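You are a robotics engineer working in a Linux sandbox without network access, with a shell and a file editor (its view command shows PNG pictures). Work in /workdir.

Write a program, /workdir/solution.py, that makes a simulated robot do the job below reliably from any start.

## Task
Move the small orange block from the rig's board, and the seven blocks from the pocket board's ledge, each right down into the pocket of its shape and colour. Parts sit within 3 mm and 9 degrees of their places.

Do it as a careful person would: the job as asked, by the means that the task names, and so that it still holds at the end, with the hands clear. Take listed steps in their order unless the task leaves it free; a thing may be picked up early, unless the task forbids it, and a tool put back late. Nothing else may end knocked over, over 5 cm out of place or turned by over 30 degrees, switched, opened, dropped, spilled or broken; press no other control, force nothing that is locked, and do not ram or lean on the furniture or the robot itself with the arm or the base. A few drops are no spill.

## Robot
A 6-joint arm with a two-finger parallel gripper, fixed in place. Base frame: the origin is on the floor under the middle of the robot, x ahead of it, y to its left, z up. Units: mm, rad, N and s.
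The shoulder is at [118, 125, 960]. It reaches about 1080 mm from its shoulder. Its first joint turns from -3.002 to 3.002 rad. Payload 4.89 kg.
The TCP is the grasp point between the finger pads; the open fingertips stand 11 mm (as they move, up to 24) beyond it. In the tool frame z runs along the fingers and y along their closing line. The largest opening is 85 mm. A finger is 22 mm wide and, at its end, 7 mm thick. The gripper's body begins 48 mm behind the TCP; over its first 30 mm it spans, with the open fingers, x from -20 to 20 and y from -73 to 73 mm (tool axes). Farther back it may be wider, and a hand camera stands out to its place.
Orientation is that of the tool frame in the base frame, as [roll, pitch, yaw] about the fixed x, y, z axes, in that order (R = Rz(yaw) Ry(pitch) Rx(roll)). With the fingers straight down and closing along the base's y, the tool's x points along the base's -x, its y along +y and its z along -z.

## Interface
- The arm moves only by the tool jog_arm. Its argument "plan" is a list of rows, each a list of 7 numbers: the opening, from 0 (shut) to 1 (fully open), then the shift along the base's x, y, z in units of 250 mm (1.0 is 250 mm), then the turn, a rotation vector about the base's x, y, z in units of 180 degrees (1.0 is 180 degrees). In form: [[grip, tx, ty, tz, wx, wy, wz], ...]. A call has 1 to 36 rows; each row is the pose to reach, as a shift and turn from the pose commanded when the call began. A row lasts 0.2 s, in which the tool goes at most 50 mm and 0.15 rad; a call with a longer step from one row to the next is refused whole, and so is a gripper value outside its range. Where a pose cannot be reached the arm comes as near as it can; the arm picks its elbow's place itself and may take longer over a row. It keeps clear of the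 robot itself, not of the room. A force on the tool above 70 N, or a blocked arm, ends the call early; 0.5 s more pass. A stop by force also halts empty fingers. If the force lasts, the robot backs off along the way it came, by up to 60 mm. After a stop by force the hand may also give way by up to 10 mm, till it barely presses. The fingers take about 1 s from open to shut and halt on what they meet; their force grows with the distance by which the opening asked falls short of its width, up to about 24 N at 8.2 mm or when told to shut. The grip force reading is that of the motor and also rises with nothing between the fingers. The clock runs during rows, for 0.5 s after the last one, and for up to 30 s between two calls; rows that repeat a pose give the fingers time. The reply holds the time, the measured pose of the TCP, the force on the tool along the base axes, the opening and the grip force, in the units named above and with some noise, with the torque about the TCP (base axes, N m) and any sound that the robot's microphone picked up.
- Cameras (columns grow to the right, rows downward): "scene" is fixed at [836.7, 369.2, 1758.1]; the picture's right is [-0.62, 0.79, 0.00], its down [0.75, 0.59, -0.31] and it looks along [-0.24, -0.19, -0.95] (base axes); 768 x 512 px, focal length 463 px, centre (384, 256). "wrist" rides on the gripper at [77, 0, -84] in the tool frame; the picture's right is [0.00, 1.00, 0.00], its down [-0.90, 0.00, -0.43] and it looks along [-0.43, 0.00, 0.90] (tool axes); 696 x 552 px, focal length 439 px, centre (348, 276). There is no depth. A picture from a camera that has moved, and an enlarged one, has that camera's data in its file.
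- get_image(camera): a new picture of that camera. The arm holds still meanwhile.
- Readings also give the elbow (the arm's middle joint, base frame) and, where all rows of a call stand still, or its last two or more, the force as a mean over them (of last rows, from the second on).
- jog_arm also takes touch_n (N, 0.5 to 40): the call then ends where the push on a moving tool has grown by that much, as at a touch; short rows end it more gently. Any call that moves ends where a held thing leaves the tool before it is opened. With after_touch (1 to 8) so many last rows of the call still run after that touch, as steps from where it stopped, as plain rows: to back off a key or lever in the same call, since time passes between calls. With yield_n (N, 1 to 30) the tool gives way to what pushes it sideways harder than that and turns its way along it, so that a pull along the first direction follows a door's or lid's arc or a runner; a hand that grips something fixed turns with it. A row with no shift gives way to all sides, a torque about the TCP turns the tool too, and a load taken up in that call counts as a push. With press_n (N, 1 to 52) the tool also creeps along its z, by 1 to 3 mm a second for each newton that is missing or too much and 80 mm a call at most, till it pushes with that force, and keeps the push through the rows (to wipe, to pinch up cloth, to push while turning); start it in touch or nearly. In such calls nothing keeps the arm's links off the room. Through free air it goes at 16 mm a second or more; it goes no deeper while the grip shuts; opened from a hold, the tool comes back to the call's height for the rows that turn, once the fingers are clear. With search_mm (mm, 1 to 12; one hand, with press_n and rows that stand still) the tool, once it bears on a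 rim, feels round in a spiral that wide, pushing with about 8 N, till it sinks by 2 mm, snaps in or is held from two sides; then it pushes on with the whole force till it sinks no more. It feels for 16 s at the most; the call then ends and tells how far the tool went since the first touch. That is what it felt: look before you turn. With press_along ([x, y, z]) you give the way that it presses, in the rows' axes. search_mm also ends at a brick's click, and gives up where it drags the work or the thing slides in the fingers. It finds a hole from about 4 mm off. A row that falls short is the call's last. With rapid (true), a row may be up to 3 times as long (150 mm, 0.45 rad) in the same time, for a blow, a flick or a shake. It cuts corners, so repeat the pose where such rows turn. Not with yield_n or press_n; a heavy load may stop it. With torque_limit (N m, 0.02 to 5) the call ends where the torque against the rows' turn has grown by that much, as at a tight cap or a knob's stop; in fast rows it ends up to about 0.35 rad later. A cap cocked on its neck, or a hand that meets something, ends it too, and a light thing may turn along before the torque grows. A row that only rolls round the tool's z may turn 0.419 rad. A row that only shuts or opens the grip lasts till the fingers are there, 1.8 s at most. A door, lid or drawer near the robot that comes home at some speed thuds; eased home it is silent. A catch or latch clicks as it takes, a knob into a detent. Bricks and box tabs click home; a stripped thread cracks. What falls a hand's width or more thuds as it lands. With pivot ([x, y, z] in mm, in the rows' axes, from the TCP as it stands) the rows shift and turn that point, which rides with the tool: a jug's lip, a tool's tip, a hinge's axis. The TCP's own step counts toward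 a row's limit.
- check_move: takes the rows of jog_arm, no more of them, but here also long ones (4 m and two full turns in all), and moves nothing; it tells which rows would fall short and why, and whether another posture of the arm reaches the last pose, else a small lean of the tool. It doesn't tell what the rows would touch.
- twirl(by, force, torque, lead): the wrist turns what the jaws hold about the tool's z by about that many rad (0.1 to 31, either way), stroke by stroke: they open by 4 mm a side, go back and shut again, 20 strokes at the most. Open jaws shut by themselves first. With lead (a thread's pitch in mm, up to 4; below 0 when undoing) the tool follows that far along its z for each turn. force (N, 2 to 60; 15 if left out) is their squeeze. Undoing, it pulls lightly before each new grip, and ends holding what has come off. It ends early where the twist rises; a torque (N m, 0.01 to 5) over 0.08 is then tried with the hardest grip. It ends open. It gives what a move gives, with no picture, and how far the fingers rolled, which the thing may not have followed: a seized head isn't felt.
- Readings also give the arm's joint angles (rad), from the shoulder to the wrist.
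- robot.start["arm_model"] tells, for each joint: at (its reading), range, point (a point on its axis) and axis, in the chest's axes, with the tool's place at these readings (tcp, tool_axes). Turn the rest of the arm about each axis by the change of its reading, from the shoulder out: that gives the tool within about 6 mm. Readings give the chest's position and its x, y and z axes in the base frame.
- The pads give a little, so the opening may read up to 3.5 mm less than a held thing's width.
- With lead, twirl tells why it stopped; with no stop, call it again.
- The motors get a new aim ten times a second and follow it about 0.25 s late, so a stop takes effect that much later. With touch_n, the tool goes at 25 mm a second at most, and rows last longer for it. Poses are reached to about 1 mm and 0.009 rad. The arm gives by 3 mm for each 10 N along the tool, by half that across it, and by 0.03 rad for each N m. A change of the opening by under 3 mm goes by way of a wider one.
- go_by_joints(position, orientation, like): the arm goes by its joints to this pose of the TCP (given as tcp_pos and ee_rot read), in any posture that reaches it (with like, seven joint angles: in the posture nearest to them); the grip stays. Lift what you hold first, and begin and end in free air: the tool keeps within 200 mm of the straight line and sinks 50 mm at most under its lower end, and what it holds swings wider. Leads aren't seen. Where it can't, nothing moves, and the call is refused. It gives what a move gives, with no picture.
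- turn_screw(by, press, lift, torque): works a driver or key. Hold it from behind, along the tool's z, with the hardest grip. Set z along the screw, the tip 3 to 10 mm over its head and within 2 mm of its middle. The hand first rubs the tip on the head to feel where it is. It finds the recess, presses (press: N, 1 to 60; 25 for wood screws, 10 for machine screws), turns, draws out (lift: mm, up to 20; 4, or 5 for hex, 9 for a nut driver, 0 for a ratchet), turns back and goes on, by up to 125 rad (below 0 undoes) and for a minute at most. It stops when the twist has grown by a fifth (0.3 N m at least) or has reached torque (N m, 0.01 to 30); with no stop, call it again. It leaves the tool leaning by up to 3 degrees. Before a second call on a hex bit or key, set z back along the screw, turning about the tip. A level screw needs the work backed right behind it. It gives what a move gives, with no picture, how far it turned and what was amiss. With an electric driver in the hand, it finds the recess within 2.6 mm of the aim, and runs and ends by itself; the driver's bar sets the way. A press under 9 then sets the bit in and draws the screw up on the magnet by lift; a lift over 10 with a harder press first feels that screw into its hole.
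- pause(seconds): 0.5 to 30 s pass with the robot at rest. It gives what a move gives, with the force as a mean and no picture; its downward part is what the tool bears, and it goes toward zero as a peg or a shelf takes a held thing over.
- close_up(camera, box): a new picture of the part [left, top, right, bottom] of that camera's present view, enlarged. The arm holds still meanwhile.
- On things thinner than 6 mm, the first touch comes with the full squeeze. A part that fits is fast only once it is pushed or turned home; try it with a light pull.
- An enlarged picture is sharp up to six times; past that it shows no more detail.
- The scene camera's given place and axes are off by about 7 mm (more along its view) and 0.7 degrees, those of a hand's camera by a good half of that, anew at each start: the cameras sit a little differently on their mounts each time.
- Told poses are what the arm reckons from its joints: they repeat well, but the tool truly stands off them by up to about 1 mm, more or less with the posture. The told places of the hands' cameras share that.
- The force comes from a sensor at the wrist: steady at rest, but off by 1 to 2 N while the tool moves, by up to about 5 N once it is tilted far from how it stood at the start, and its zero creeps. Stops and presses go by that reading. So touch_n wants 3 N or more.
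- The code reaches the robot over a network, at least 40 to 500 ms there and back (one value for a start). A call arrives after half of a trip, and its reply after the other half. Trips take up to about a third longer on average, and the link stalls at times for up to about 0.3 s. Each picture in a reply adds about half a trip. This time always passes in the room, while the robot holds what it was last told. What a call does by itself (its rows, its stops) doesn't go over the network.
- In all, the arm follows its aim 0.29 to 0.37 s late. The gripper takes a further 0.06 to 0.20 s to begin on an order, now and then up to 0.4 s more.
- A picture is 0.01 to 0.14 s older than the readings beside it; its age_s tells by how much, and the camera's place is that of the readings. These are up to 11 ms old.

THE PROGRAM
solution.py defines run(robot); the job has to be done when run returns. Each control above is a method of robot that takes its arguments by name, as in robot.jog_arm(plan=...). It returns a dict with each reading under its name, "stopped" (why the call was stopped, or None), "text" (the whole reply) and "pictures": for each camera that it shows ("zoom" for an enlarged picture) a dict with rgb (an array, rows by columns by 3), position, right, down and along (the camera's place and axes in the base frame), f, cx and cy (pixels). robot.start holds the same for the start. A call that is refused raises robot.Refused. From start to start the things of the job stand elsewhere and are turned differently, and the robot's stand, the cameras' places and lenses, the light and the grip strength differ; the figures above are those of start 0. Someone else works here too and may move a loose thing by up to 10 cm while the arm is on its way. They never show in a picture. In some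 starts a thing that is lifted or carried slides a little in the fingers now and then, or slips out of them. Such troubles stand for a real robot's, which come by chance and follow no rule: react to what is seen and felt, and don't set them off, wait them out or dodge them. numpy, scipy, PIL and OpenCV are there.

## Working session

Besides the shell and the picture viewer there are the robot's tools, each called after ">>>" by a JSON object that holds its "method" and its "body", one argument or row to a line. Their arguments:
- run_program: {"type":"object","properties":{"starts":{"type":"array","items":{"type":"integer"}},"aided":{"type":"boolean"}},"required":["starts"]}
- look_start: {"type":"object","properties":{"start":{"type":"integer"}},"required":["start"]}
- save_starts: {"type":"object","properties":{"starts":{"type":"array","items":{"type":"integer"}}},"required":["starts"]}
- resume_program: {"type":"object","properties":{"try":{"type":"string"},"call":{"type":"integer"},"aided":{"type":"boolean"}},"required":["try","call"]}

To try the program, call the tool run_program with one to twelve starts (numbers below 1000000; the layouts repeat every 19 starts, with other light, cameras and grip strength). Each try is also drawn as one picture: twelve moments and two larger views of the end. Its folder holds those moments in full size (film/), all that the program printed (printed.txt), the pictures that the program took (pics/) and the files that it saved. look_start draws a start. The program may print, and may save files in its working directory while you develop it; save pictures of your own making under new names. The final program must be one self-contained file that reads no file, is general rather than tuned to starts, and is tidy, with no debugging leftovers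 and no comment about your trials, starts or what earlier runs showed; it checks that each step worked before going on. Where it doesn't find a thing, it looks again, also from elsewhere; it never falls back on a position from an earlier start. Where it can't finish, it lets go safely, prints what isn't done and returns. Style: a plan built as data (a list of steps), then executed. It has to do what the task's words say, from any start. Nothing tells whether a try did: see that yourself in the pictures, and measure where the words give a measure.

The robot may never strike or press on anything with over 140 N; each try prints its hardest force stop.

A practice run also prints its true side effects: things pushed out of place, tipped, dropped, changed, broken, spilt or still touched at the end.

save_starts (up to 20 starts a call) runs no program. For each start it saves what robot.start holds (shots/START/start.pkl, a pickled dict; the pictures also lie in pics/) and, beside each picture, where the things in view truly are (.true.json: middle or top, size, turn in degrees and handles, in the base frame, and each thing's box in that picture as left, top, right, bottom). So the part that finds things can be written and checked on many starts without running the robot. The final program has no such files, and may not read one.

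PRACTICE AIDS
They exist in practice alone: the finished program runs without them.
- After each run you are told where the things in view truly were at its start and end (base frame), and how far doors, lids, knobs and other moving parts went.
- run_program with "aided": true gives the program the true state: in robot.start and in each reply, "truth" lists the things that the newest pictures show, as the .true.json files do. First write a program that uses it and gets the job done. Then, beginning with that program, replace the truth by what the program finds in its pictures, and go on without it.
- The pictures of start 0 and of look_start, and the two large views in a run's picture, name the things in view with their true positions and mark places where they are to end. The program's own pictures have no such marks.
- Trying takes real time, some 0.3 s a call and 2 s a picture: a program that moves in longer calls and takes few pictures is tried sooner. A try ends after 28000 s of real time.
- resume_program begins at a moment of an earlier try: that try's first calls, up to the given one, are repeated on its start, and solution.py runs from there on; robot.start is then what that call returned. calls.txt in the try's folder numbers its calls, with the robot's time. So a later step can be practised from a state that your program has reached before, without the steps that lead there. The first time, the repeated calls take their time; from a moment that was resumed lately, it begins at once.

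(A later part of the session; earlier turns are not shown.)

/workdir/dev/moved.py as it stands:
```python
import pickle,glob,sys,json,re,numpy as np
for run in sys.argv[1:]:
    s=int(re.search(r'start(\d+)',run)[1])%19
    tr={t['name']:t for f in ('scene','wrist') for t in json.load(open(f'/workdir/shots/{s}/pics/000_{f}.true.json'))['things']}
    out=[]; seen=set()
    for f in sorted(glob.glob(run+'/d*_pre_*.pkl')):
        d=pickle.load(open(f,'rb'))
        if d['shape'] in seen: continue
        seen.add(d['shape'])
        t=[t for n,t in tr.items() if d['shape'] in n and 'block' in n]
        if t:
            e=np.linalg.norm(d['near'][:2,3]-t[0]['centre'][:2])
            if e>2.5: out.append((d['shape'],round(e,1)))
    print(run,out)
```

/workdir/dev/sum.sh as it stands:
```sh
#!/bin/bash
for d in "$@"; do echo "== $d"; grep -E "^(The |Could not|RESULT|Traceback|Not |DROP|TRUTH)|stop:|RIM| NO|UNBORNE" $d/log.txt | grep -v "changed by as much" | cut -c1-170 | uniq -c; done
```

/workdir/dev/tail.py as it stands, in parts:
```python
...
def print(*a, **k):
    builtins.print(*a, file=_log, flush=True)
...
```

>>> {"method": "run_program", "body": {
  "starts": [24,27,30,35,37,21,28,32,36,29]
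}}

```text
start 24: the program ran to its end; ended at 491 s after 303 calls; force stops 0; side effects: none; picture: runs/013_start24/film.png
truly, at the start (base frame, mm): small orange block middle [790.0, 595.0, 833.0], turned -130.0 degrees; green six-sided block middle [462.0, 483.0, 773.0], turned -115.0 degrees; blue round block middle [590.0, 477.0, 773.0], turned -106.0 degrees; red oblong block middle [551.0, 382.0, 773.0], turned 46.0 degrees; yellow diamond block middle [599.0, 363.0, 773.0], turned -9.0 degrees; purple five-sided block middle [681.0, 384.0, 770.0], turned 108.0 degrees; white tapered block middle [746.0, 379.0, 779.0], turned 40.0 degrees; pink half-round block middle [746.0, 311.0, 770.0], turned 136.0 degrees
truly, at the end (base frame, mm): small orange block middle [779.0, 494.0, 777.0], turned -135.0 degrees; green six-sided block middle [782.0, 417.0, 777.0], turned -150.0 degrees; blue round block middle [858.0, 414.0, 777.0], turned -121.0 degrees; red oblong block middle [703.0, 496.0, 777.0], turned 10.0 degrees; yellow diamond block middle [818.0, 454.0, 777.0], turned -75.0 degrees; purple five-sided block middle [821.0, 378.0, 777.0], turned 45.0 degrees; white tapered block middle [740.0, 533.0, 777.0], turned 134.0 degrees; pink half-round block middle [742.0, 457.0, 777.0], turned -104.0 degrees; red reject tray middle [676.0, 589.0, 774.0], turned -45.0 degrees; flat digital scale tare button middle [961.0, 261.0, 779.0], slid to -0.0 (shut 0.0, open 2.0); green pass tray middle [621.0, 643.0, 774.0], turned -45.0 degrees; flat digital scale middle [983.0, 361.0, 769.0], turned -45.0 degrees
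truly, parts that move: flat digital scale tare button slides from 0 (shut) to 2 (open) mm: -0 at the start, -0 to -0 on the way, -0 at the end
seated 8

start 27: the program ran to its end; ended at 450 s after 307 calls; force stops 0; side effects: none; picture: runs/013_start27/film.png
truly, at the start (base frame, mm): small orange block middle [773.0, 559.0, 833.0], turned 104.0 degrees; green six-sided block middle [470.0, 335.0, 773.0], turned 131.0 degrees; blue round block middle [532.0, 446.0, 779.0], turned -50.0 degrees; red oblong block middle [486.0, 401.0, 773.0], turned -74.0 degrees; yellow diamond block middle [558.0, 267.0, 773.0], turned -159.0 degrees; purple five-sided block middle [646.0, 349.0, 779.0], turned 94.0 degrees; white tapered block middle [685.0, 237.0, 771.0], turned 127.0 degrees; pink half-round block middle [746.0, 146.0, 773.0], turned -16.0 degrees; red reject tray middle [605.0, 518.0, 774.0], turned -45.0 degrees; green pass tray middle [551.0, 572.0, 774.0], turned -45.0 degrees
truly, at the end (base frame, mm): small orange block middle [708.0, 423.0, 777.0], turned 135.0 degrees; green six-sided block middle [712.0, 346.0, 777.0], turned 150.0 degrees; blue round block middle [788.0, 344.0, 777.0], turned -63.0 degrees; red oblong block middle [632.0, 426.0, 777.0], turned 10.0 degrees; yellow diamond block middle [749.0, 383.0, 777.0], turned -75.0 degrees; purple five-sided block middle [750.0, 308.0, 777.0], turned 44.0 degrees; white tapered block middle [669.0, 463.0, 777.0], turned 134.0 degrees; pink half-round block middle [672.0, 386.0, 777.0], turned -106.0 degrees; red reject tray middle [605.0, 518.0, 774.0], turned -45.0 degrees; flat digital scale tare button middle [890.0, 190.0, 779.0], slid to -0.0 (shut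 0.0, open 2.0); green pass tray middle [551.0, 572.0, 774.0], turned -45.0 degrees; flat digital scale middle [912.0, 290.0, 769.0], turned -45.0 degrees
truly, parts that move: flat digital scale tare button slides from 0 (shut) to 2 (open) mm: -0 at the start, -0 to -0 on the way, -0 at the end
seated 8

start 30: the program ran to its end; ended at 412 s after 276 calls; force stops 0; side effects: none; picture: runs/013_start30/film.png
truly, at the start (base frame, mm): small orange block middle [682.0, 660.0, 833.0], turned -97.0 degrees; green six-sided block middle [357.0, 406.0, 773.0], turned -141.0 degrees; blue round block middle [389.0, 526.0, 773.0], turned -45.0 degrees; red oblong block middle [379.0, 451.0, 773.0], turned -123.0 degrees; yellow diamond block middle [516.0, 488.0, 779.0], turned -60.0 degrees; purple five-sided block middle [466.0, 394.0, 773.0], turned 6.0 degrees; white tapered block middle [501.0, 354.0, 773.0], turned 118.0 degrees; pink half-round block middle [583.0, 236.0, 773.0], turned 40.0 degrees; flat digital scale tare button middle [819.0, 261.0, 779.0], slid to -0.0 (shut 0.0, open 2.0); brass hex nut middle [898.0, 163.0, 785.0], turned -43.0 degrees; M8 thread gauge middle [898.0, 163.0, 777.0], turned -43.0 degrees; flat digital scale middle [841.0, 361.0, 769.0], turned -45.0 degrees
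truly, at the end (base frame, mm): small orange block middle [638.0, 494.0, 777.0], turned -135.0 degrees; green six-sided block middle [641.0, 418.0, 777.0], turned -150.0 degrees; blue round block middle [717.0, 415.0, 777.0], turned -56.0 degrees; red oblong block middle [561.0, 496.0, 777.0], turned -170.0 degrees; yellow diamond block middle [677.0, 455.0, 777.0], turned -76.0 degrees; purple five-sided block middle [680.0, 379.0, 777.0], turned 46.0 degrees; white tapered block middle [598.0, 534.0, 777.0], turned 136.0 degrees; pink half-round block middle [600.0, 457.0, 777.0], turned -105.0 degrees; red reject tray middle [534.0, 589.0, 774.0], turned -45.0 degrees; flat digital scale tare button middle [819.0, 261.0, 779.0], slid to -0.0 (shut 0.0, open 2.0); green pass tray middle [480.0, 643.0, 774.0], turned -45.0 degrees; flat digital scale middle [841.0, 361.0, 769.0], turned -45.0 degrees
truly, parts that move: flat digital scale tare button slides from 0 (shut) to 2 (open) mm: -0 at the start, -0 to -0 on the way, -0 at the end
seated 8

start 35: the program ran to its end; ended at 599 s after 328 calls; force stops 0; side effects: none; picture: runs/013_start35/film.png
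truly, at the start (base frame, mm): small orange block middle [681.0, 531.0, 833.0], turned -70.0 degrees; green six-sided block middle [322.0, 467.0, 773.0], turned -24.0 degrees; blue round block middle [436.0, 492.0, 779.0], turned 74.0 degrees; red oblong block middle [484.0, 305.0, 773.0], turned 101.0 degrees; yellow diamond block middle [459.0, 396.0, 773.0], turned -100.0 degrees; purple five-sided block middle [557.0, 357.0, 779.0], turned -48.0 degrees; white tapered block middle [577.0, 281.0, 769.0], turned -153.0 degrees; pink half-round block middle [579.0, 227.0, 773.0], turned 34.0 degrees; undersize washer middle [276.0, 670.0, 765.0], turned -45.0 degrees; black hex nut middle [250.0, 698.0, 767.0], turned -25.0 degrees; large washer middle [304.0, 700.0, 765.0], turned -45.0 degrees; blue goods tray middle [262.0, 714.0, 771.0], turned -45.0 degrees; thin hex bolt middle [218.0, 725.0, 768.0], turned 33.0 degrees; green pass tray middle [480.0, 572.0, 774.0], turned -45.0 degrees; long hex bolt middle [247.0, 757.0, 769.0], turned 55.0 degrees; red reject tray middle [535.0, 518.0, 774.0], turned -45.0 degrees
truly, at the end (base frame, mm): small orange block middle [638.0, 423.0, 777.0], turned -44.0 degrees; green six-sided block middle [641.0, 346.0, 777.0], turned -30.0 degrees; blue round block middle [717.0, 344.0, 777.0], turned 53.0 degrees; red oblong block middle [561.0, 425.0, 777.0], turned -170.0 degrees; yellow diamond block middle [678.0, 383.0, 777.0], turned -75.0 degrees; purple five-sided block middle [680.0, 308.0, 777.0], turned 45.0 degrees; white tapered block middle [598.0, 463.0, 777.0], turned 136.0 degrees; pink half-round block middle [601.0, 386.0, 777.0], turned -106.0 degrees; red reject tray middle [535.0, 518.0,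 774.0], turned -45.0 degrees; flat digital scale tare button middle [820.0, 190.0, 779.0], slid to -0.0 (shut 0.0, open 2.0); green pass tray middle [480.0, 572.0, 774.0], turned -45.0 degrees; flat digital scale middle [841.0, 290.0, 769.0], turned -45.0 degrees
truly, parts that move: flat digital scale tare button slides from 0 (shut) to 2 (open) mm: -0 at the start, -0 to -0 on the way, -0 at the end
seated 8

start 37: the program ran to its end; ended at 379 s after 268 calls; force stops 0; side effects: none; picture: runs/013_start37/film.png
truly, at the start (base frame, mm): small orange block middle [772.0, 589.0, 833.0], turned -15.0 degrees; green six-sided block middle [446.0, 485.0, 773.0], turned -100.0 degrees; blue round block middle [576.0, 496.0, 779.0], turned 156.0 degrees; red oblong block middle [508.0, 410.0, 773.0], turned -66.0 degrees; yellow diamond block middle [662.0, 328.0, 770.0], turned -179.0 degrees; purple five-sided block middle [644.0, 260.0, 773.0], turned -16.0 degrees; white tapered block middle [602.0, 308.0, 773.0], turned 54.0 degrees; pink half-round block middle [792.0, 240.0, 773.0], turned 8.0 degrees
truly, at the end (base frame, mm): small orange block middle [744.0, 458.0, 777.0], turned -45.0 degrees; green six-sided block middle [747.0, 381.0, 777.0], turned -90.0 degrees; blue round block middle [823.0, 379.0, 777.0], turned 140.0 degrees; red oblong block middle [667.0, 461.0, 777.0], turned 9.0 degrees; yellow diamond block middle [783.0, 418.0, 777.0], turned -75.0 degrees; purple five-sided block middle [786.0, 343.0, 777.0], turned 45.0 degrees; white tapered block middle [704.0, 498.0, 777.0], turned 135.0 degrees; pink half-round block middle [707.0, 422.0, 777.0], turned -106.0 degrees; red reject tray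 middle [641.0, 553.0, 774.0], turned -45.0 degrees; flat digital scale tare button middle [926.0, 226.0, 779.0], slid to -0.0 (shut 0.0, open 2.0); green pass tray middle [586.0, 607.0, 774.0], turned -45.0 degrees; flat digital scale middle [948.0, 325.0, 769.0], turned -45.0 degrees
truly, parts that move: flat digital scale tare button slides from 0 (shut) to 2 (open) mm: -0 at the start, -0 to -0 on the way, -0 at the end; glass cleaner bottle trigger turns from 0 (shut) to 20 (open) degrees: -0 at the start, -0 to -0 on the way, -0 at the end
seated 8

start 21: the program ran to its end; ended at 386 s after 237 calls; force stops 0; side effects: none; picture: runs/013_start21/film.png
truly, at the start (base frame, mm): small orange block middle [672.0, 578.0, 833.0], turned 51.0 degrees; green six-sided block middle [265.0, 428.0, 773.0], turned -118.0 degrees; blue round block middle [413.0, 503.0, 779.0], turned -57.0 degrees; red oblong block middle [468.0, 397.0, 777.0], turned 5.0 degrees; yellow diamond block middle [411.0, 362.0, 773.0], turned -92.0 degrees; purple five-sided block middle [500.0, 358.0, 773.0], turned 18.0 degrees; white tapered block middle [550.0, 274.0, 773.0], turned -160.0 degrees; pink half-round block middle [615.0, 258.0, 776.0], turned -112.0 degrees; flat digital scale tare button middle [784.0, 226.0, 779.0], slid to -0.0 (shut 0.0, open 2.0); brass hex nut middle [863.0, 127.0, 785.0], turned -43.0 degrees; M8 thread gauge middle [863.0, 127.0, 777.0], turned -43.0 degrees
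truly, at the end (base frame, mm): small orange block middle [603.0, 459.0, 777.0], turned 45.0 degrees; green six-sided block middle [605.0, 382.0, 777.0], turned -150.0 degrees; blue round block middle [681.0, 379.0, 777.0], turned -79.0 degrees; red oblong block middle [526.0, 461.0, 777.0], turned 9.0 degrees; yellow diamond block middle [642.0, 418.0, 777.0], turned -74.0 degrees; purple five-sided block middle [644.0, 343.0, 777.0], turned 46.0 degrees; white tapered block middle [563.0, 498.0, 777.0], turned 135.0 degrees; pink half-round block middle [565.0, 422.0, 777.0], turned -104.0 degrees; red reject tray middle [499.0, 553.0, 774.0], turned -45.0 degrees; flat digital scale tare button middle [784.0, 226.0, 779.0], slid to -0.0 (shut 0.0, open 2.0); green pass tray middle [445.0, 607.0, 774.0], turned -45.0 degrees; flat digital scale middle [806.0, 325.0, 769.0], turned -45.0 degrees
truly, parts that move: flat digital scale tare button slides from 0 (shut) to 2 (open) mm: -0 at the start, -0 to -0 on the way, -0 at the end
seated 8

start 28: the program ran to its end; ended at 368 s after 252 calls; force stops 0; side effects: none; picture: runs/013_start28/film.png
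truly, at the start (base frame, mm): small orange block middle [656.0, 617.0, 833.0], turned -118.0 degrees; green six-sided block middle [371.0, 391.0, 773.0], turned 67.0 degrees; blue round block middle [463.0, 471.0, 777.0], turned 178.0 degrees; red oblong block middle [466.0, 342.0, 773.0], turned 175.0 degrees; yellow diamond block middle [571.0, 291.0, 773.0], turned 87.0 degrees; purple five-sided block middle [579.0, 415.0, 779.0], turned -59.0 degrees; white tapered block middle [652.0, 347.0, 779.0], turned 142.0 degrees; pink half-round block middle [659.0, 233.0, 773.0], turned 24.0 degrees; flat digital scale tare button middle [855.0, 226.0, 779.0], slid to -0.0 (shut 0.0, open 2.0)
truly, at the end (base frame, mm): small orange block middle [673.0, 458.0, 777.0], turned -134.0 degrees; green six-sided block middle [676.0, 382.0, 777.0], turned 30.0 degrees; blue round block middle [752.0, 379.0, 777.0], turned 157.0 degrees; red oblong block middle [597.0, 461.0, 777.0], turned -171.0 degrees; yellow diamond block middle [712.0, 419.0, 777.0], turned 106.0 degrees; purple five-sided block middle [714.0, 343.0, 777.0], turned 45.0 degrees; white tapered block middle [634.0, 498.0, 777.0], turned 135.0 degrees; pink half-round block middle [636.0, 422.0, 777.0], turned -106.0 degrees; red reject tray middle [570.0, 553.0, 774.0], turned -45.0 degrees; flat digital scale tare button middle [855.0, 226.0, 779.0], slid to -0.0 (shut 0.0, open 2.0); green pass tray middle [515.0, 608.0, 774.0], turned -45.0 degrees; flat digital scale middle [877.0, 326.0, 769.0], turned -45.0 degrees
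truly, parts that move: flat digital scale tare button slides from 0 (shut) to 2 (open) mm: -0 at the start, -0 to -0 on the way, -0 at the end
seated 8

start 32: the program ran to its end; ended at 392 s after 249 calls; force stops 0; side effects: none; picture: runs/013_start32/film.png
truly, at the start (base frame, mm): small orange block middle [664.0, 572.0, 833.0], turned 165.0 degrees; green six-sided block middle [398.0, 349.0, 773.0], turned 105.0 degrees; blue round block middle [475.0, 410.0, 779.0], turned -46.0 degrees; red oblong block middle [462.0, 318.0, 773.0], turned 23.0 degrees; yellow diamond block middle [517.0, 288.0, 773.0], turned 99.0 degrees; purple five-sided block middle [581.0, 240.0, 773.0], turned -128.0 degrees; white tapered block middle [580.0, 173.0, 773.0], turned -100.0 degrees; pink half-round block middle [662.0, 262.0, 779.0], turned 146.0 degrees
truly, at the end (base frame, mm): small orange block middle [674.0, 387.0, 777.0], turned 135.0 degrees; green six-sided block middle [676.0, 311.0, 777.0], turned 90.0 degrees; blue round block middle [753.0, 308.0, 777.0], turned -60.0 degrees; red oblong block middle [597.0, 390.0, 777.0], turned 10.0 degrees; yellow diamond block middle [713.0, 347.0, 777.0], turned 105.0 degrees; purple five-sided block middle [715.0, 272.0, 777.0], turned 44.0 degrees; white tapered block middle [634.0, 427.0, 777.0], turned 136.0 degrees; pink half-round block middle [636.0, 350.0, 777.0], turned -104.0 degrees; red reject tray middle [570.0, 482.0, 774.0], turned -45.0 degrees; green pass tray middle [515.0, 537.0, 774.0], turned -45.0 degrees; flat digital scale middle [877.0, 255.0, 769.0], turned -45.0 degrees
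truly, parts that move: flat digital scale tare button slides from 0 (shut) to 2 (open) mm: -0 at the start, -0 to -0 on the way, -0 at the end
seated 8

start 36: the program ran to its end; ended at 386 s after 244 calls; force stops 0; side effects: none; picture: runs/013_start36/film.png
truly, at the start (base frame, mm): small orange block middle [742.0, 724.0, 833.0], turned 95.0 degrees; green six-sided block middle [468.0, 630.0, 779.0], turned 16.0 degrees; blue round block middle [508.0, 460.0, 773.0], turned 95.0 degrees; red oblong block middle [452.0, 543.0, 773.0], turned 6.0 degrees; yellow diamond block middle [589.0, 503.0, 779.0], turned 101.0 degrees; purple five-sided block middle [585.0, 401.0, 773.0], turned -78.0 degrees; white tapered block middle [682.0, 418.0, 779.0], turned 71.0 degrees; pink half-round block middle [713.0, 268.0, 773.0], turned -4.0 degrees
truly, at the end (base frame, mm): small orange block middle [708.0, 564.0, 777.0], turned 44.0 degrees; green six-sided block middle [711.0, 488.0, 777.0], turned -30.0 degrees; blue round block middle [787.0, 485.0, 777.0], turned 93.0 degrees; red oblong block middle [632.0, 567.0, 777.0], turned 11.0 degrees; yellow diamond block middle [748.0, 525.0, 777.0], turned 105.0 degrees; purple five-sided block middle [750.0, 449.0, 777.0], turned 45.0 degrees; white tapered block middle [669.0, 605.0, 777.0], turned 134.0 degrees; pink half-round block middle [671.0, 528.0, 777.0], turned -106.0 degrees; red reject tray middle [605.0, 659.0, 774.0], turned -45.0 degrees; flat digital scale tare button middle [890.0, 332.0, 779.0], slid to -0.0 (shut 0.0, open 2.0); green pass tray middle [551.0, 713.0, 774.0], turned -45.0 degrees; flat digital scale middle [912.0, 431.0, 769.0], turned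 -45.0 degrees
truly, parts that move: flat digital scale tare button slides from 0 (shut) to 2 (open) mm: -0 at the start, -0 to -0 on the way, -0 at the end
seated 8

start 29: the program ran to its end; ended at 333 s after 244 calls; force stops 0; side effects: none; picture: runs/013_start29/film.png
truly, at the start (base frame, mm): small orange block middle [532.0, 559.0, 833.0], turned -99.0 degrees; green six-sided block middle [263.0, 418.0, 773.0], turned 66.0 degrees; blue round block middle [383.0, 482.0, 779.0], turned -152.0 degrees; red oblong block middle [336.0, 380.0, 773.0], turned -98.0 degrees; yellow diamond block middle [363.0, 344.0, 773.0], turned -134.0 degrees; purple five-sided block middle [390.0, 302.0, 773.0], turned -167.0 degrees; white tapered block middle [325.0, 304.0, 773.0], turned 131.0 degrees; pink half-round block middle [524.0, 192.0, 773.0], turned 19.0 degrees; flat digital scale tare button middle [749.0, 190.0, 779.0], slid to -0.0 (shut 0.0, open 2.0); flat digital scale middle [771.0, 290.0, 769.0], turned -45.0 degrees
truly, at the end (base frame, mm): small orange block middle [567.0, 423.0, 777.0], turned -135.0 degrees; green six-sided block middle [570.0, 347.0, 777.0], turned 30.0 degrees; blue round block middle [646.0, 344.0, 777.0], turned -179.0 degrees; red oblong block middle [491.0, 425.0, 777.0], turned -171.0 degrees; yellow diamond block middle [607.0, 383.0, 777.0], turned -75.0 degrees; purple five-sided block middle [609.0, 308.0, 777.0], turned 44.0 degrees; white tapered block middle [527.0, 463.0, 777.0], turned 135.0 degrees; pink half-round block middle [530.0, 386.0, 777.0], turned -106.0 degrees; red reject tray middle [464.0, 518.0, 774.0], turned -45.0 degrees; flat digital scale tare button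 middle [749.0, 190.0, 779.0], slid to -0.0 (shut 0.0, open 2.0); green pass tray middle [409.0, 572.0, 774.0], turned -45.0 degrees; flat digital scale middle [771.0, 290.0, 769.0], turned -45.0 degrees
truly, parts that move: flat digital scale tare button slides from 0 (shut) to 2 (open) mm: -0 at the start, -0 to -0 on the way, -0 at the end; glass cleaner bottle trigger turns from 0 (shut) to 20 (open) degrees: -0 at the start, -0 to -0 on the way, -0 at the end
seated 8
```

```bash
cd /workdir; cp -r src dev/src_v3; dev/sum.sh runs/013_* | cut -c1-150; python dev/moved.py runs/013_*
```

```text
== runs/013_start21
      1 RESULT seated 8 real 718s cpu 28
== runs/013_start24
      1 Could not seat the purple block: it is awkward to grip, so it waits till the others are out of the way.
      1 Could not seat the pink block: it is awkward to grip, so it waits till the others are out of the way.
      1 RESULT seated 8 real 888s cpu 36
== runs/013_start27
      1       down off [ 0.05 -0.11  0.  ] end [-0.28 -0.28 12.09] [-0.5, -0.2, 0.8] RIM
      1       down off [0.18 0.15 0.  ] end [ 0.95  0.68 12.44] [0.4, 0.3, 1.1] RIM
      1       down off [-0.43 -0.28  0.  ] end [ 1.07  0.88 12.9 ] [0.1, 0.5, 0.5] RIM
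      1       down off [-0.14 -0.41  0.  ] end [ 0.64 -0.69  9.77] [-0.3, 0.5, 0.9] RIM
      1 Could not seat the white block: it is awkward to grip, so it waits till the others are out of the way.
      1       down off [ 0.55 -0.11  0.  ] end [ 0.75 -0.29  9.63] [-0.3, 0.1, 0.5] RIM
      1       down off [ 0.41 -0.21  0.  ] end [-0.37  0.06 10.05] [-0.9, -0.4, 1.1] RIM
      1 RESULT seated 8 real 838s cpu 31
== runs/013_start28
      1       down off [ 0.14 -0.62  0.  ] end [-0.04 -0.68 10.62] [-0.5, 0.5, -0.5] RIM
      1 RESULT seated 8 real 743s cpu 27
== runs/013_start29
      1    fit white [219.4 -23.9  21. ] tilt 88 score 0.74 share 0.33 NO UNBORNE
      1    fit white [128.2  -6.1  54.6] tilt 80 score 0.76 share 0.28 NO UNBORNE
      1    fit white [242.7 -19.   -2.2] tilt 70 score 0.76 share 0.32 NO UNBORNE
      1    fit white [153.5 -21.3  12. ] tilt 75 score 0.59 share 0.36 NO 
      1 RESULT seated 8 real 668s cpu 30
== runs/013_start30
      1 Could not seat the blue block: it is awkward to grip, so it waits till the others are out of the way.
      1       down off [0.41 0.34 0.  ] end [-0.11  0.36 10.22] [-0.1, -0.2, 0.0] RIM
      1 RESULT seated 8 real 769s cpu 32
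== runs/013_start32
      1       down off [-0.26  0.6   0.  ] end [-0.11  0.31 12.42] [-0.5, -1.5, -0.5] RIM
      1 RESULT seated 8 real 738s cpu 28
== runs/013_start35
      1       down off [0.44 0.11 0.  ] end [ 0.76 -0.71 10.01] [-0.3, 0.4, 0.2] RIM
      1       down off [-0.14  0.05  0.  ] end [ 0.05 -0.05 10.  ] [-0.8, 0.3, 0.2] RIM
      1       down off [-0.65  0.75  0.  ] end [-0.53 -0.36 10.47] [0.1, -0.2, -0.2] RIM
      1       down off [0.3 0.2 0. ] end [ 0.78 -0.04 10.57] [0.2, 0.3, 0.5] RIM
      1 The red block: it would not go down.
      1 Could not seat the white block: it is awkward to grip, so it waits till the others are out of the way.
      1 The white block: it sits badly between the fingers.
      1 RESULT seated 8 real 999s cpu 35
== runs/013_start36
      1 RESULT seated 8 real 731s cpu 26
== runs/013_start37
      1 Could not seat the yellow block: it is awkward to grip, so it waits till the others are out of the way.
      1 RESULT seated 8 real 764s cpu 31
runs/013_start21 []
runs/013_start24 [('purple', np.float64(2.6))]
runs/013_start27 []
runs/013_start28 []
runs/013_start29 []
runs/013_start30 []
runs/013_start32 []
runs/013_start35 []
runs/013_start36 []
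runs/013_start37 []
```

```bash
cd /workdir && grep -v "twist\|stop:" runs/013_start27/log.txt | grep -B9 -A4 RIM | cut -c1-130 | head -75; echo =======; grep -v "twist\|stop:" runs/013_start35/log.txt | grep -B9 -A22 RIM | cut -c1-130; grep cal runs/013_*/log.txt | cut -c1-140
```

```text
   fit white [  86.8 -121.2   -5.8] tilt 89 score 0.84 share 0.87  
Done: find the white block.
   fit orange [-78.6 167.7  57.8] tilt 0 score 1.60 share 0.96  
   move orange w 22.0 cost 14 16 pitch -10 -> -10 open 40 flip False t=52
      sight pre orange [ 0.1  0.   0.  -0.2 -0.2 -0.4] score 1.40 share 0.98
      grip 22.0 22.0 33.1 [-0.5, 0.5, 1.0] [0.76 0.05 0.14]
      sight grip orange [-0.1  0.6 -0.1  0.2  0.   1.2] score 1.06 share 0.80
      sight slid orange [ 0.   0.1  0.1  0.1  0.8 -0.4] score 0.81 share 0.96
      sight slid orange [ 0.   0.1 -0.1  0.1  0.1 -0.4] score 0.80 share 0.94
      down off [ 0.05 -0.11  0.  ] end [-0.28 -0.28 12.09] [-0.5, -0.2, 0.8] RIM
      sight slid orange [ 0.   0.1 -0.   0.   0.2 -0.1] score 0.82 share 0.95
      down off [0.18 0.15 0.  ] end [ 0.95  0.68 12.44] [0.4, 0.3, 1.1] RIM
      sight slid orange [ 0.   0.  -0.   0.   0.1 -0. ] score 0.76 share 0.93
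      down off [-0.43 -0.28  0.  ] end [ 1.07  0.88 12.9 ] [0.1, 0.5, 0.5] RIM
      sight slid orange [ 0.  -0.   0.  -0.   0.  -0.1] score 0.80 share 0.94
      down off [0.45 1.03 0.  ] end [-1.2  -0.32  1.04] [-0.9, 0.2, 6.6] 
      seat orange [ 0.12 -0.41  0.02] score 0.85 share 0.96
Done: seat the orange block.
--
      seat red [ 0.12 -1.03  0.01] score 1.02 share 0.98
Done: seat the red block.
   fit yellow [ -23.5 -190.5   -3.3] tilt 2 score 1.22 share 0.97  
   move yellow w 19.4 cost 6 12 pitch -2 -> 0 open 37 flip False t=216
      sight pre yellow [-0.   0.1 -0.  -0.5  0.1  0.2] score 1.15 share 0.99
      grip 19.2 19.4 33.2 [-0.3, 0.3, 0.4] [-0.23 -0.47 -0.52]
      sight grip yellow [-0.   0.4 -0.  -0.1 -0.4  0.6] score 1.10 share 0.82
      sight slid yellow [-0.   0.1  0.4  0.1  0.3 -0.8] score 1.04 share 0.95
      sight slid yellow [-0.   0.  -0.4  0.  -0.1 -0.4] score 1.09 share 0.93
      down off [-0.14 -0.41  0.  ] end [ 0.64 -0.69  9.77] [-0.3, 0.5, 0.9] RIM
      sight slid yellow [-0.  -0.1  0.2 -0.   0.1 -0.4] score 1.09 share 0.92
      down off [ 0.47 -0.39  0.  ] end [ 0.01 -0.39 -0.68] [-1.6, -0.6, 4.1] 
      seat yellow [ 0.06 -1.12  0.01] score 0.89 share 0.92
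Done: seat the yellow block.
--
   fit white [  86.8 -121.4   -5.1] tilt 89 score 0.72 share 0.89  
Could not seat the white block: it is awkward to grip, so it waits till the others are out of the way.
   fit pink [ 194.5 -142.5   -2.6] tilt 1 score 1.44 share 0.93  
   move pink w 20.0 cost 6 12 pitch -1 -> 0 open 38 flip False t=308
      sight pre pink [ 0.3  0.1  0.   0.  -0.3 -0.1] score 1.32 share 0.97
      grip 20.0 20.0 33.9 [0.2, 0.1, 0.7] [0.29 0.47 0.49]
      sight grip pink [ 0.4  0.6  0.2  0.2 -0.2 -0.1] score 1.27 share 0.91
      sight slid pink [-0.  -0.1  0.4  0.3 -0.1 -0.6] score 0.81 share 0.96
      sight slid pink [ 0.   0.1  0.2  0.1  0.1 -0.1] score 0.85 share 0.96
      down off [ 0.55 -0.11  0.  ] end [ 0.75 -0.29  9.63] [-0.3, 0.1, 0.5] RIM
      sight slid pink [-0.  0. -0.  0.  0.  0.] score 0.87 share 0.97
      down off [ 0.65 -0.12  0.  ] end [ 0.43 -0.26 -0.65] [-0.8, 0.0, 7.1] 
      seat pink [ 0.23 -0.19  0.01] score 0.94 share 0.95
Done: seat the pink block.
--
      sight slid white [ 0.  -0.2 -0.5 -0.1  0.2 -0.1] score 0.82 share 0.91
      down off [-0.38  0.62  0.  ] end [-0.14  0.5   0.06] [0.5, 0.3, 1.1] 
   fit white [  79.4 -169.7   -2.9] tilt 1 score 0.99 share 0.93  
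   move white w 18.0 cost 6 12 pitch -1 -> 0 open 36 flip False t=393
      sight pre white [ 0.1  0.1 -0.1 -0.4 -0.4  0. ] score 0.86 share 0.89
      grip 18.0 18.0 33.0 [0.2, 0.5, 0.6] [ 0.04 -0.26 -0.02]
      sight grip white [ 0.2  0.4  0.   0.2 -0.6 -0.5] score 0.28 share 0.87
      sight slid white [ 0.  -0.1  0.   0.  -0.1 -0.5] score 0.71 share 0.90
      sight slid white [ 0.   0.2 -0.   0.1  0.4  0.1] score 0.70 share 0.90
      down off [ 0.41 -0.21  0.  ] end [-0.37  0.06 10.05] [-0.9, -0.4, 1.1] RIM
      sight slid white [-0.  -0.2 -0.3 -0.   0.1 -0.1] score 0.65 share 0.90
      down off [-0.08 -0.49  0.  ] end [-0.37 -0.55 -0.03] [-0.8, -1.2, 6.4] 
      seat white [ 0.07 -0.66  0.01] score 0.52 share 0.89
Done: seat the white block.
=======
      seat blue [0.09 0.17 0.01] score 1.16 share 0.93
Done: seat the blue block.
   fit red [ -54.  -166.3   -2.3] tilt 1 score 1.47 share 0.95  
   move red w 14.0 cost 6 13 pitch 0 -> 0 open 32 flip False t=206
      sight pre red [ 0.1 -0.   0.1 -0.5  0.5 -0. ] score 1.18 share 0.99
      grip 14.1 14.0 39.3 [0.1, -0.3, -0.5] [0.37 0.   0.18]
      sight grip red [ 0.1  0.4  0.1  0.  -0.6 -0.1] score 1.10 share 0.86
      sight slid red [-0.   0.1  0.1 -0.1 -0.5 -0.5] score 0.73 share 0.95
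      sight slid red [-0.   0.1  0.  -0.1 -0.1 -0.1] score 0.69 share 0.97
      down off [0.44 0.11 0.  ] end [ 0.76 -0.71 10.01] [-0.3, 0.4, 0.2] RIM
      sight slid red [-0.  -0.  -0.1 -0.1 -0.1 -0.1] score 0.74 share 0.96
      down off [-0.14  0.05  0.  ] end [ 0.05 -0.05 10.  ] [-0.8, 0.3, 0.2] RIM
      sight slid red [-0.   0.1 -0.1 -0.1  0.  -0. ] score 0.71 share 0.96
      down off [-0.65  0.75  0.  ] end [-0.53 -0.36 10.47] [0.1, -0.2, -0.2] RIM
      sight slid red [-0.  -0.2  0.  -0.1  0.  -0.1] score 0.71 share 0.94
      down off [0.3 0.2 0. ] end [ 0.78 -0.04 10.57] [0.2, 0.3, 0.5] RIM
The red block: it would not go down.
      sight slid red [-0.   0.1  0.1  0.1 -0.  -0.2] score 0.76 share 0.94
      sight slid red [-0.   0.  -0.1  0.  -0.   0.1] score 0.75 share 0.97
      down off [-0.1   0.53  0.  ] end [-0.48  0.47  0.81] [0.1, 1.4, 0.6] 
   fit yellow [-135.6 -119.6   -2.8] tilt 1 score 1.17 share 0.81  
   fit red [-121.1 -169.4   -2.6] tilt 1 score 1.40 share 0.88  
   move red w 14.0 cost 6 11 pitch -1 -> 0 open 32 flip False t=298
      sight pre red [-0.2  0.   0.   0.2 -0.  -0.1] score 1.20 share 1.00
      grip 14.1 14.0 34.8 [0.2, 0.7, 0.0] [-0.34 -0.13  0.09]
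      sight grip red [-0.4  0.6 -0.1  0.3 -0.2 -0.2] score 1.09 share 0.91
      sight slid red [-0.   0.1 -0.1  0.1 -0.1 -0.5] score 0.97 share 0.95
      sight slid red [-0.  -0.1 -0.1 -0.   0.4 -0.3] score 0.92 share 0.96
      down off [-0.32 -0.28  0.  ] end [-0.13  0.05  0.01] [-0.5, 0.5, 8.1] 
      seat red [ 0.22 -0.45  0.02] score 1.00 share 0.97
Done: seat the red block.
   fit yellow [-135.6 -119.7   -2.5] tilt 1 score 1.24 share 0.90  
   move yellow w 19.4 cost 6 11 pitch -1 -> 0 open 37 flip False t=341
      sight pre yellow [-0.1  0.1  0.   0.2 -0.1  0. ] score 1.20 share 0.99
      grip 19.4 19.4 38.1 [1.0, 1.7, 0.9] [ 0.11 -0.15  0.18]
      sight grip yellow [-0.2  0.1 -0.  -0.1 -0.1  0.7] score 1.12 share 0.87
      sight slid yellow [-0.   0.3  3.   0.3 -0.1 -0.2] score 1.06 share 0.91
      sight slid yellow [-0.   0.1  0.1  0.2  0.2  0. ] score 1.14 share 0.95
runs/013_start21/log.txt:   cal 6 [ 4.29  3.73 -3.31  1.  ] [604.34 420.35 776.86] -45.15051907037063 0.1768869555114128
runs/013_start24/log.txt:   cal 9 [-2.   -4.72 -1.73  1.  ] [779.73 456.64 776.6 ] -44.89627925361765 0.11911368577163794
runs/013_start27/log.txt:   cal 6 [ 0.93 -0.    0.04  1.  ] [710.51 384.79 776.72] -45.024904205768024 0.13436817487602187
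runs/013_start28/log.txt:   cal 6 [ 0.07 -3.9   2.73  1.  ] [674.27 419.38 777.07] -45.01107354568134 0.11137450740560961
runs/013_start29/log.txt:   cal 6 [ 2.3  -1.11 -4.45  1.  ] [569.   385.03 776.59] -45.111500154677124 0.1433265258893105
runs/013_start30/log.txt:   cal 6 [2.1  1.19 4.89 1.  ] [637.94 456.31 776.6 ] -45.00835297340517 0.14671487367968844
runs/013_start32/log.txt:   cal 6 [-4.09  1.04 -0.47  1.  ] [674.98 349.58 777.02] -45.015052350736745 0.1544544586110687
runs/013_start35/log.txt:   cal 6 [ -0.11  -0.75 -11.35   1.  ] [639.39 383.52 775.73] -45.10250811062021 0.1306033489350738
runs/013_start36/log.txt:   cal 6 [-3.63 -0.01  0.07  1.  ] [709.65 527.21 777.06] -45.01140192088204 0.14618807398412734
runs/013_start37/log.txt:   cal 6 [ 2.97  1.44 -0.31  1.  ] [746.12 419.21 776.43] -44.96837739292713 0.11956370550610554
```

```bash
cd /workdir && awk '$2>220 && $2<262' runs/013_start35/calls.txt | tr '\n' ';'; echo; awk '$2>60 && $2<105' runs/013_start27/calls.txt | tr '\n' ';'
```

```text
123 223.0 s jog_arm;124 224.4 s jog_arm;125 228.1 s jog_arm;126 229.5 s jog_arm;127 230.1 s close_up;128 232.2 s jog_arm;129 232.6 s close_up;130 234.6 s jog_arm;131 236.0 s jog_arm;132 238.8 s jog_arm;133 240.6 s jog_arm;134 242.0 s jog_arm;135 242.4 s close_up;136 244.3 s jog_arm;137 247.2 s jog_arm;138 249.0 s jog_arm;139 250.5 s jog_arm;140 251.0 s close_up;141 252.9 s jog_arm;142 254.3 s jog_arm;143 257.1 s jog_arm;144 258.8 s jog_arm;145 260.3 s jog_arm;146 260.8 s close_up;
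42 60.3 s jog_arm;43 61.9 s jog_arm;44 62.0 s close_up;45 64.8 s jog_arm;46 67.0 s jog_arm;47 68.4 s jog_arm;48 68.5 s close_up;49 70.2 s jog_arm;50 70.3 s close_up;51 73.0 s jog_arm;52 74.4 s jog_arm;53 75.6 s jog_arm;54 75.8 s close_up;55 78.3 s jog_arm;56 79.8 s jog_arm;57 81.0 s jog_arm;58 81.1 s close_up;59 82.6 s jog_arm;60 83.8 s jog_arm;61 86.1 s jog_arm;62 87.5 s jog_arm;63 88.7 s jog_arm;64 88.8 s close_up;65 90.3 s jog_arm;66 91.5 s jog_arm;67 95.1 s jog_arm;68 97.1 s jog_arm;69 98.9 s jog_arm;70 99.0 s close_up;71 101.2 s jog_arm;72 103.5 s jog_arm;73 103.6 s get_image;74 103.9 s close_up;
```

```bash
cd /workdir && cat > solution.py <<'EOF'
import numpy as np
def run(robot):
    s=robot.start; g=(s['width']-10)/85
    print(s['tcp_pos'], s['force'], s['ee_rot'])
    r=robot.jog_arm(plan=[[g,0,0,0,0,0,0]]*3, press_n=8, search_mm=2.5, press_along=[0,0,-1])
    print(np.round(np.array(r['tcp_pos'])-s['tcp_pos'],2), r['force'], r['ee_rot'], r['time_s']-s['time_s'], r['stopped']); print(r['text'][:420])
    r=robot.jog_arm(plan=[[g+20/85,0,0,0,0,0,0]]*2)
    print(np.round(np.array(r['tcp_pos'])-s['tcp_pos'],2), r['force'])
    r=robot.jog_arm(plan=[[g+20/85,0,0,.1,0,0,0]]*2)
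    r=robot.get_image(camera='wrist')
    print([(t['name'],t['centre'],t.get('tilt')) for t in r['truth'] if 'red ob' in t['name'] or 'orange' in t['name']])
EOF
```

```text
(no output)
```

>>> {"method": "resume_program", "body": {
  "try": "runs/013_start27",
  "call": 51,
  "aided": true
}}

```text
start 27: the program ran to its end; ended at 79 s after 4 calls; force stops 0; side effects: none; picture: runs/014_start27/film.png
truly, at the start (base frame, mm): small orange block middle [773.0, 559.0, 833.0], turned 104.0 degrees; green six-sided block middle [470.0, 335.0, 773.0], turned 131.0 degrees; blue round block middle [532.0, 446.0, 779.0], turned -50.0 degrees; red oblong block middle [486.0, 401.0, 773.0], turned -74.0 degrees; yellow diamond block middle [558.0, 267.0, 773.0], turned -159.0 degrees; purple five-sided block middle [646.0, 349.0, 779.0], turned 94.0 degrees; white tapered block middle [685.0, 237.0, 771.0], turned 127.0 degrees; pink half-round block middle [746.0, 146.0, 773.0], turned -16.0 degrees; red reject tray middle [605.0, 518.0, 774.0], turned -45.0 degrees; green pass tray middle [551.0, 572.0, 774.0], turned -45.0 degrees
truly, at the end (base frame, mm): small orange block middle [709.0, 423.0, 777.0], turned 136.0 degrees; green six-sided block middle [470.0, 335.0, 773.0], turned 131.0 degrees; blue round block middle [532.0, 446.0, 779.0], turned -50.0 degrees; red oblong block middle [486.0, 401.0, 773.0], turned -74.0 degrees; purple five-sided block middle [646.0, 349.0, 779.0], turned 94.0 degrees; white tapered block middle [685.0, 237.0, 771.0], turned 127.0 degrees; pink half-round block middle [746.0, 146.0, 773.0], turned -16.0 degrees; red reject tray middle [605.0, 518.0, 774.0], turned -45.0 degrees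; green pass tray middle [551.0, 572.0, 774.0], turned -45.0 degrees; flat digital scale middle [912.0, 290.0, 769.0], turned -45.0 degrees; orange loom wire middle [836.0, 665.0, 836.0]; black loom wire middle [831.0, 669.0, 835.0]; yellow loom wire middle [845.0, 666.0, 834.0]; short hex bolt middle [633.0, 708.0, 826.0], turned 148.0 degrees; flat digital scale tare button middle [890.0, 190.0, 779.0], slid to -0.0 (shut 0.0, open 2.0); small washer middle [607.0, 707.0, 821.0], turned -45.0 degrees
truly, parts that move: flat digital scale tare button slides from 0 (shut) to 2 (open) mm: -0 at the start, -0 to -0 on the way, -0 at the end
[706.4, 419.8, 817.4] [-0.5, -0.2, 0.8] [3.138, 0.192, -2.344]
[ -0.5   0.1 -10.9] [0.5, 0.3, 1.5] [-3.14, 0.19, -2.342] 3.0 stopped in row 3: it sank and bears again, or is held from two sides; the commanded pose is now the measured one
time_s: 76.0
tcp_pos: [705.9, 419.9, 806.5]
ee_rot: [-3.14, 0.19, -2.342]
force: [0.5, 0.3, 1.5]
mean force: [-1.36, -0.08, 5.13]
torque: [-0.08, 0.0, 0.0]
width: 22.0
finger_force: 32.9
joint angles: [0.377, 0.785, 0.0, 1.426, 2.384, 1.494, -0.415]
elbow: [337.1, 116.9, 1261.3]
joints allow a turn about the tool's z of: [3.316, -2.618]
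the tool went since the first touch: [-0.1, 0.1, -10.8]
chest position: [0.1, 0.1
[ -0.5   0.1 -10.9] [0.1, 0.3, 0.1]
[('small orange block', [709.0, 423.0, 777.0], 0), ('red oblong block', [486.0, 401.0, 773.0], 0), ('orange loom wire', [836.0, 665.0, 836.0], None)]
```

>>> {"method": "resume_program", "body": {
  "try": "runs/013_start35",
  "call": 125,
  "aided": true
}}

```text
start 35: the program ran to its end; ended at 254 s after 4 calls; force stops 0; side effects: none; picture: runs/015_start35/film.png
truly, at the start (base frame, mm): small orange block middle [681.0, 531.0, 833.0], turned -70.0 degrees; green six-sided block middle [322.0, 467.0, 773.0], turned -24.0 degrees; blue round block middle [436.0, 492.0, 779.0], turned 74.0 degrees; red oblong block middle [484.0, 305.0, 773.0], turned 101.0 degrees; yellow diamond block middle [459.0, 396.0, 773.0], turned -100.0 degrees; purple five-sided block middle [557.0, 357.0, 779.0], turned -48.0 degrees; white tapered block middle [577.0, 281.0, 769.0], turned -153.0 degrees; pink half-round block middle [579.0, 227.0, 773.0], turned 34.0 degrees; undersize washer middle [276.0, 670.0, 765.0], turned -45.0 degrees; black hex nut middle [250.0, 698.0, 767.0], turned -25.0 degrees; large washer middle [304.0, 700.0, 765.0], turned -45.0 degrees; blue goods tray middle [262.0, 714.0, 771.0], turned -45.0 degrees; thin hex bolt middle [218.0, 725.0, 768.0], turned 33.0 degrees; green pass tray middle [480.0, 572.0, 774.0], turned -45.0 degrees; long hex bolt middle [247.0, 757.0, 769.0], turned 55.0 degrees; red reject tray middle [535.0, 518.0, 774.0], turned -45.0 degrees
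truly, at the end (base frame, mm): small orange block middle [638.0, 423.0, 777.0], turned -44.0 degrees; green six-sided block middle [641.0, 346.0, 777.0], turned -30.0 degrees; blue round block middle [717.0, 344.0, 777.0], turned 53.0 degrees; red oblong block middle [561.0, 426.0, 777.0], turned -171.0 degrees; yellow diamond block middle [459.0, 396.0, 773.0], turned -100.0 degrees; purple five-sided block middle [557.0, 357.0, 779.0], turned -48.0 degrees; white tapered block middle [577.0, 281.0, 769.0], turned -153.0 degrees; pink half-round block middle [579.0, 227.0, 773.0], turned 34.0 degrees; red reject tray middle [535.0, 518.0, 774.0], turned -45.0 degrees; green pass tray middle [480.0, 572.0, 774.0], turned -45.0 degrees; short hex bolt middle [554.0, 702.0, 826.0], turned 149.0 degrees; small washer middle [528.0, 701.0, 821.0], turned -44.0 degrees; hex nut middle [504.0, 705.0, 823.0], turned -32.0 degrees; short hex bolt middle [541.0, 718.0, 826.0], turned 150.0 degrees; short hex bolt middle [556.0, 724.0, 826.0], turned -114.0 degrees; long hex bolt middle [505.0, 722.0, 825.0], turned 52.0 degrees
truly, parts that move: flat digital scale tare button slides from 0 (shut) to 2 (open) mm: -0 at the start, -0 to -0 on the way, -0 at the end
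[561.2, 424.8, 862.8] [0.4, 0.0, 0.1] [-3.138, -0.01, 0.167]
[  0.5   1.6 -59.3] [0.5, -3.3, 6.5] [3.115, 0.01, 0.155] 21.200000000000017 None
time_s: 249.3
tcp_pos: [561.7, 426.4, 803.5]
ee_rot: [3.115, 0.01, 0.155]
force: [0.5, -3.3, 6.5]
mean force: [-0.28, 1.51, 5.76]
torque: [-0.23, 0.03, 0.06]
width: 14.1
finger_force: 39.9
joint angles: [0.508, 0.635, 0.0, 1.642, 2.258, 1.592, -2.789]
elbow: [276.9, 128.9, 1302.2]
joints allow a turn about the tool's z of: [5.76, -0.175]
the tool went since the first touch: [0.4, 1.5, 0.0]
chest position: [-0.0, -0.4
[  0.6   1.5 -59.2] [1.0, 1.2, -0.7]
[('small orange block', [638.0, 423.0, 777.0], 0), ('red oblong block', [561.0, 426.0, 777.0], 0)]
```

>>> {"method": "resume_program", "body": {
  "try": "runs/013_start35",
  "call": 132,
  "aided": true
}}

```text
start 35: the program ran to its end; ended at 247 s after 4 calls; force stops 0; side effects: none; picture: runs/016_start35/film.png
truly, at the start (base frame, mm): small orange block middle [681.0, 531.0, 833.0], turned -70.0 degrees; green six-sided block middle [322.0, 467.0, 773.0], turned -24.0 degrees; blue round block middle [436.0, 492.0, 779.0], turned 74.0 degrees; red oblong block middle [484.0, 305.0, 773.0], turned 101.0 degrees; yellow diamond block middle [459.0, 396.0, 773.0], turned -100.0 degrees; purple five-sided block middle [557.0, 357.0, 779.0], turned -48.0 degrees; white tapered block middle [577.0, 281.0, 769.0], turned -153.0 degrees; pink half-round block middle [579.0, 227.0, 773.0], turned 34.0 degrees; undersize washer middle [276.0, 670.0, 765.0], turned -45.0 degrees; black hex nut middle [250.0, 698.0, 767.0], turned -25.0 degrees; large washer middle [304.0, 700.0, 765.0], turned -45.0 degrees; blue goods tray middle [262.0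, 714.0, 771.0], turned -45.0 degrees; thin hex bolt middle [218.0, 725.0, 768.0], turned 33.0 degrees; green pass tray middle [480.0, 572.0, 774.0], turned -45.0 degrees; long hex bolt middle [247.0, 757.0, 769.0], turned 55.0 degrees; red reject tray middle [535.0, 518.0, 774.0], turned -45.0 degrees
truly, at the end (base frame, mm): small orange block middle [638.0, 423.0, 777.0], turned -44.0 degrees; green six-sided block middle [641.0, 346.0, 777.0], turned -30.0 degrees; blue round block middle [717.0, 344.0, 777.0], turned 53.0 degrees; red oblong block middle [562.0, 425.0, 777.0], turned -171.0 degrees; yellow diamond block middle [459.0, 396.0, 773.0], turned -100.0 degrees; purple five-sided block middle [557.0, 357.0, 779.0], turned -48.0 degrees; white tapered block middle [577.0, 281.0, 769.0], turned -153.0 degrees; pink half-round block middle [579.0, 227.0, 773.0], turned 34.0 degrees; red reject tray middle [535.0, 518.0, 774.0], turned -45.0 degrees; green pass tray middle [480.0, 572.0, 774.0], turned -45.0 degrees; short hex bolt middle [554.0, 702.0, 826.0], turned 149.0 degrees; small washer middle [528.0, 701.0, 821.0], turned -44.0 degrees; hex nut middle [504.0, 705.0, 823.0], turned -32.0 degrees; short hex bolt middle [541.0, 718.0, 826.0], turned 150.0 degrees; short hex bolt middle [556.0, 724.0, 826.0], turned -114.0 degrees; long hex bolt middle [505.0, 722.0, 825.0], turned 52.0 degrees
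[562.1, 425.1, 813.9] [-0.3, 0.4, 0.2] [-3.136, -0.019, 0.167]
[ -0.2  -0.1 -10.4] [0.1, 0.7, 0.8] [-3.138, -0.002, 0.162] 3.799999999999983 stopped in row 3: it sank and bears again, or is held from two sides; the commanded pose is now the measured one
time_s: 242.6
tcp_pos: [561.9, 425.0, 803.5]
ee_rot: [-3.138, -0.002, 0.162]
force: [0.1, 0.7, 0.8]
mean force: [-1.38, 0.06, 5.23]
torque: [-0.1, 0.05, 0.0]
width: 14.1
finger_force: 39.9
joint angles: [0.496, 0.627, 0.0, 1.667, 2.297, 1.569, -2.808]
elbow: [275.9, 124.9, 1304.2]
joints allow a turn about the tool's z of: [5.76, -0.175]
the tool went since the first touch: [0.0, -0.2, -10.0]
chest position: [0.1, -0
[ -0.2  -0.1 -10.4] [0.6, 0.5, -0.2]
[('small orange block', [638.0, 423.0, 777.0], 0), ('red oblong block', [562.0, 425.0, 777.0], 0)]
```

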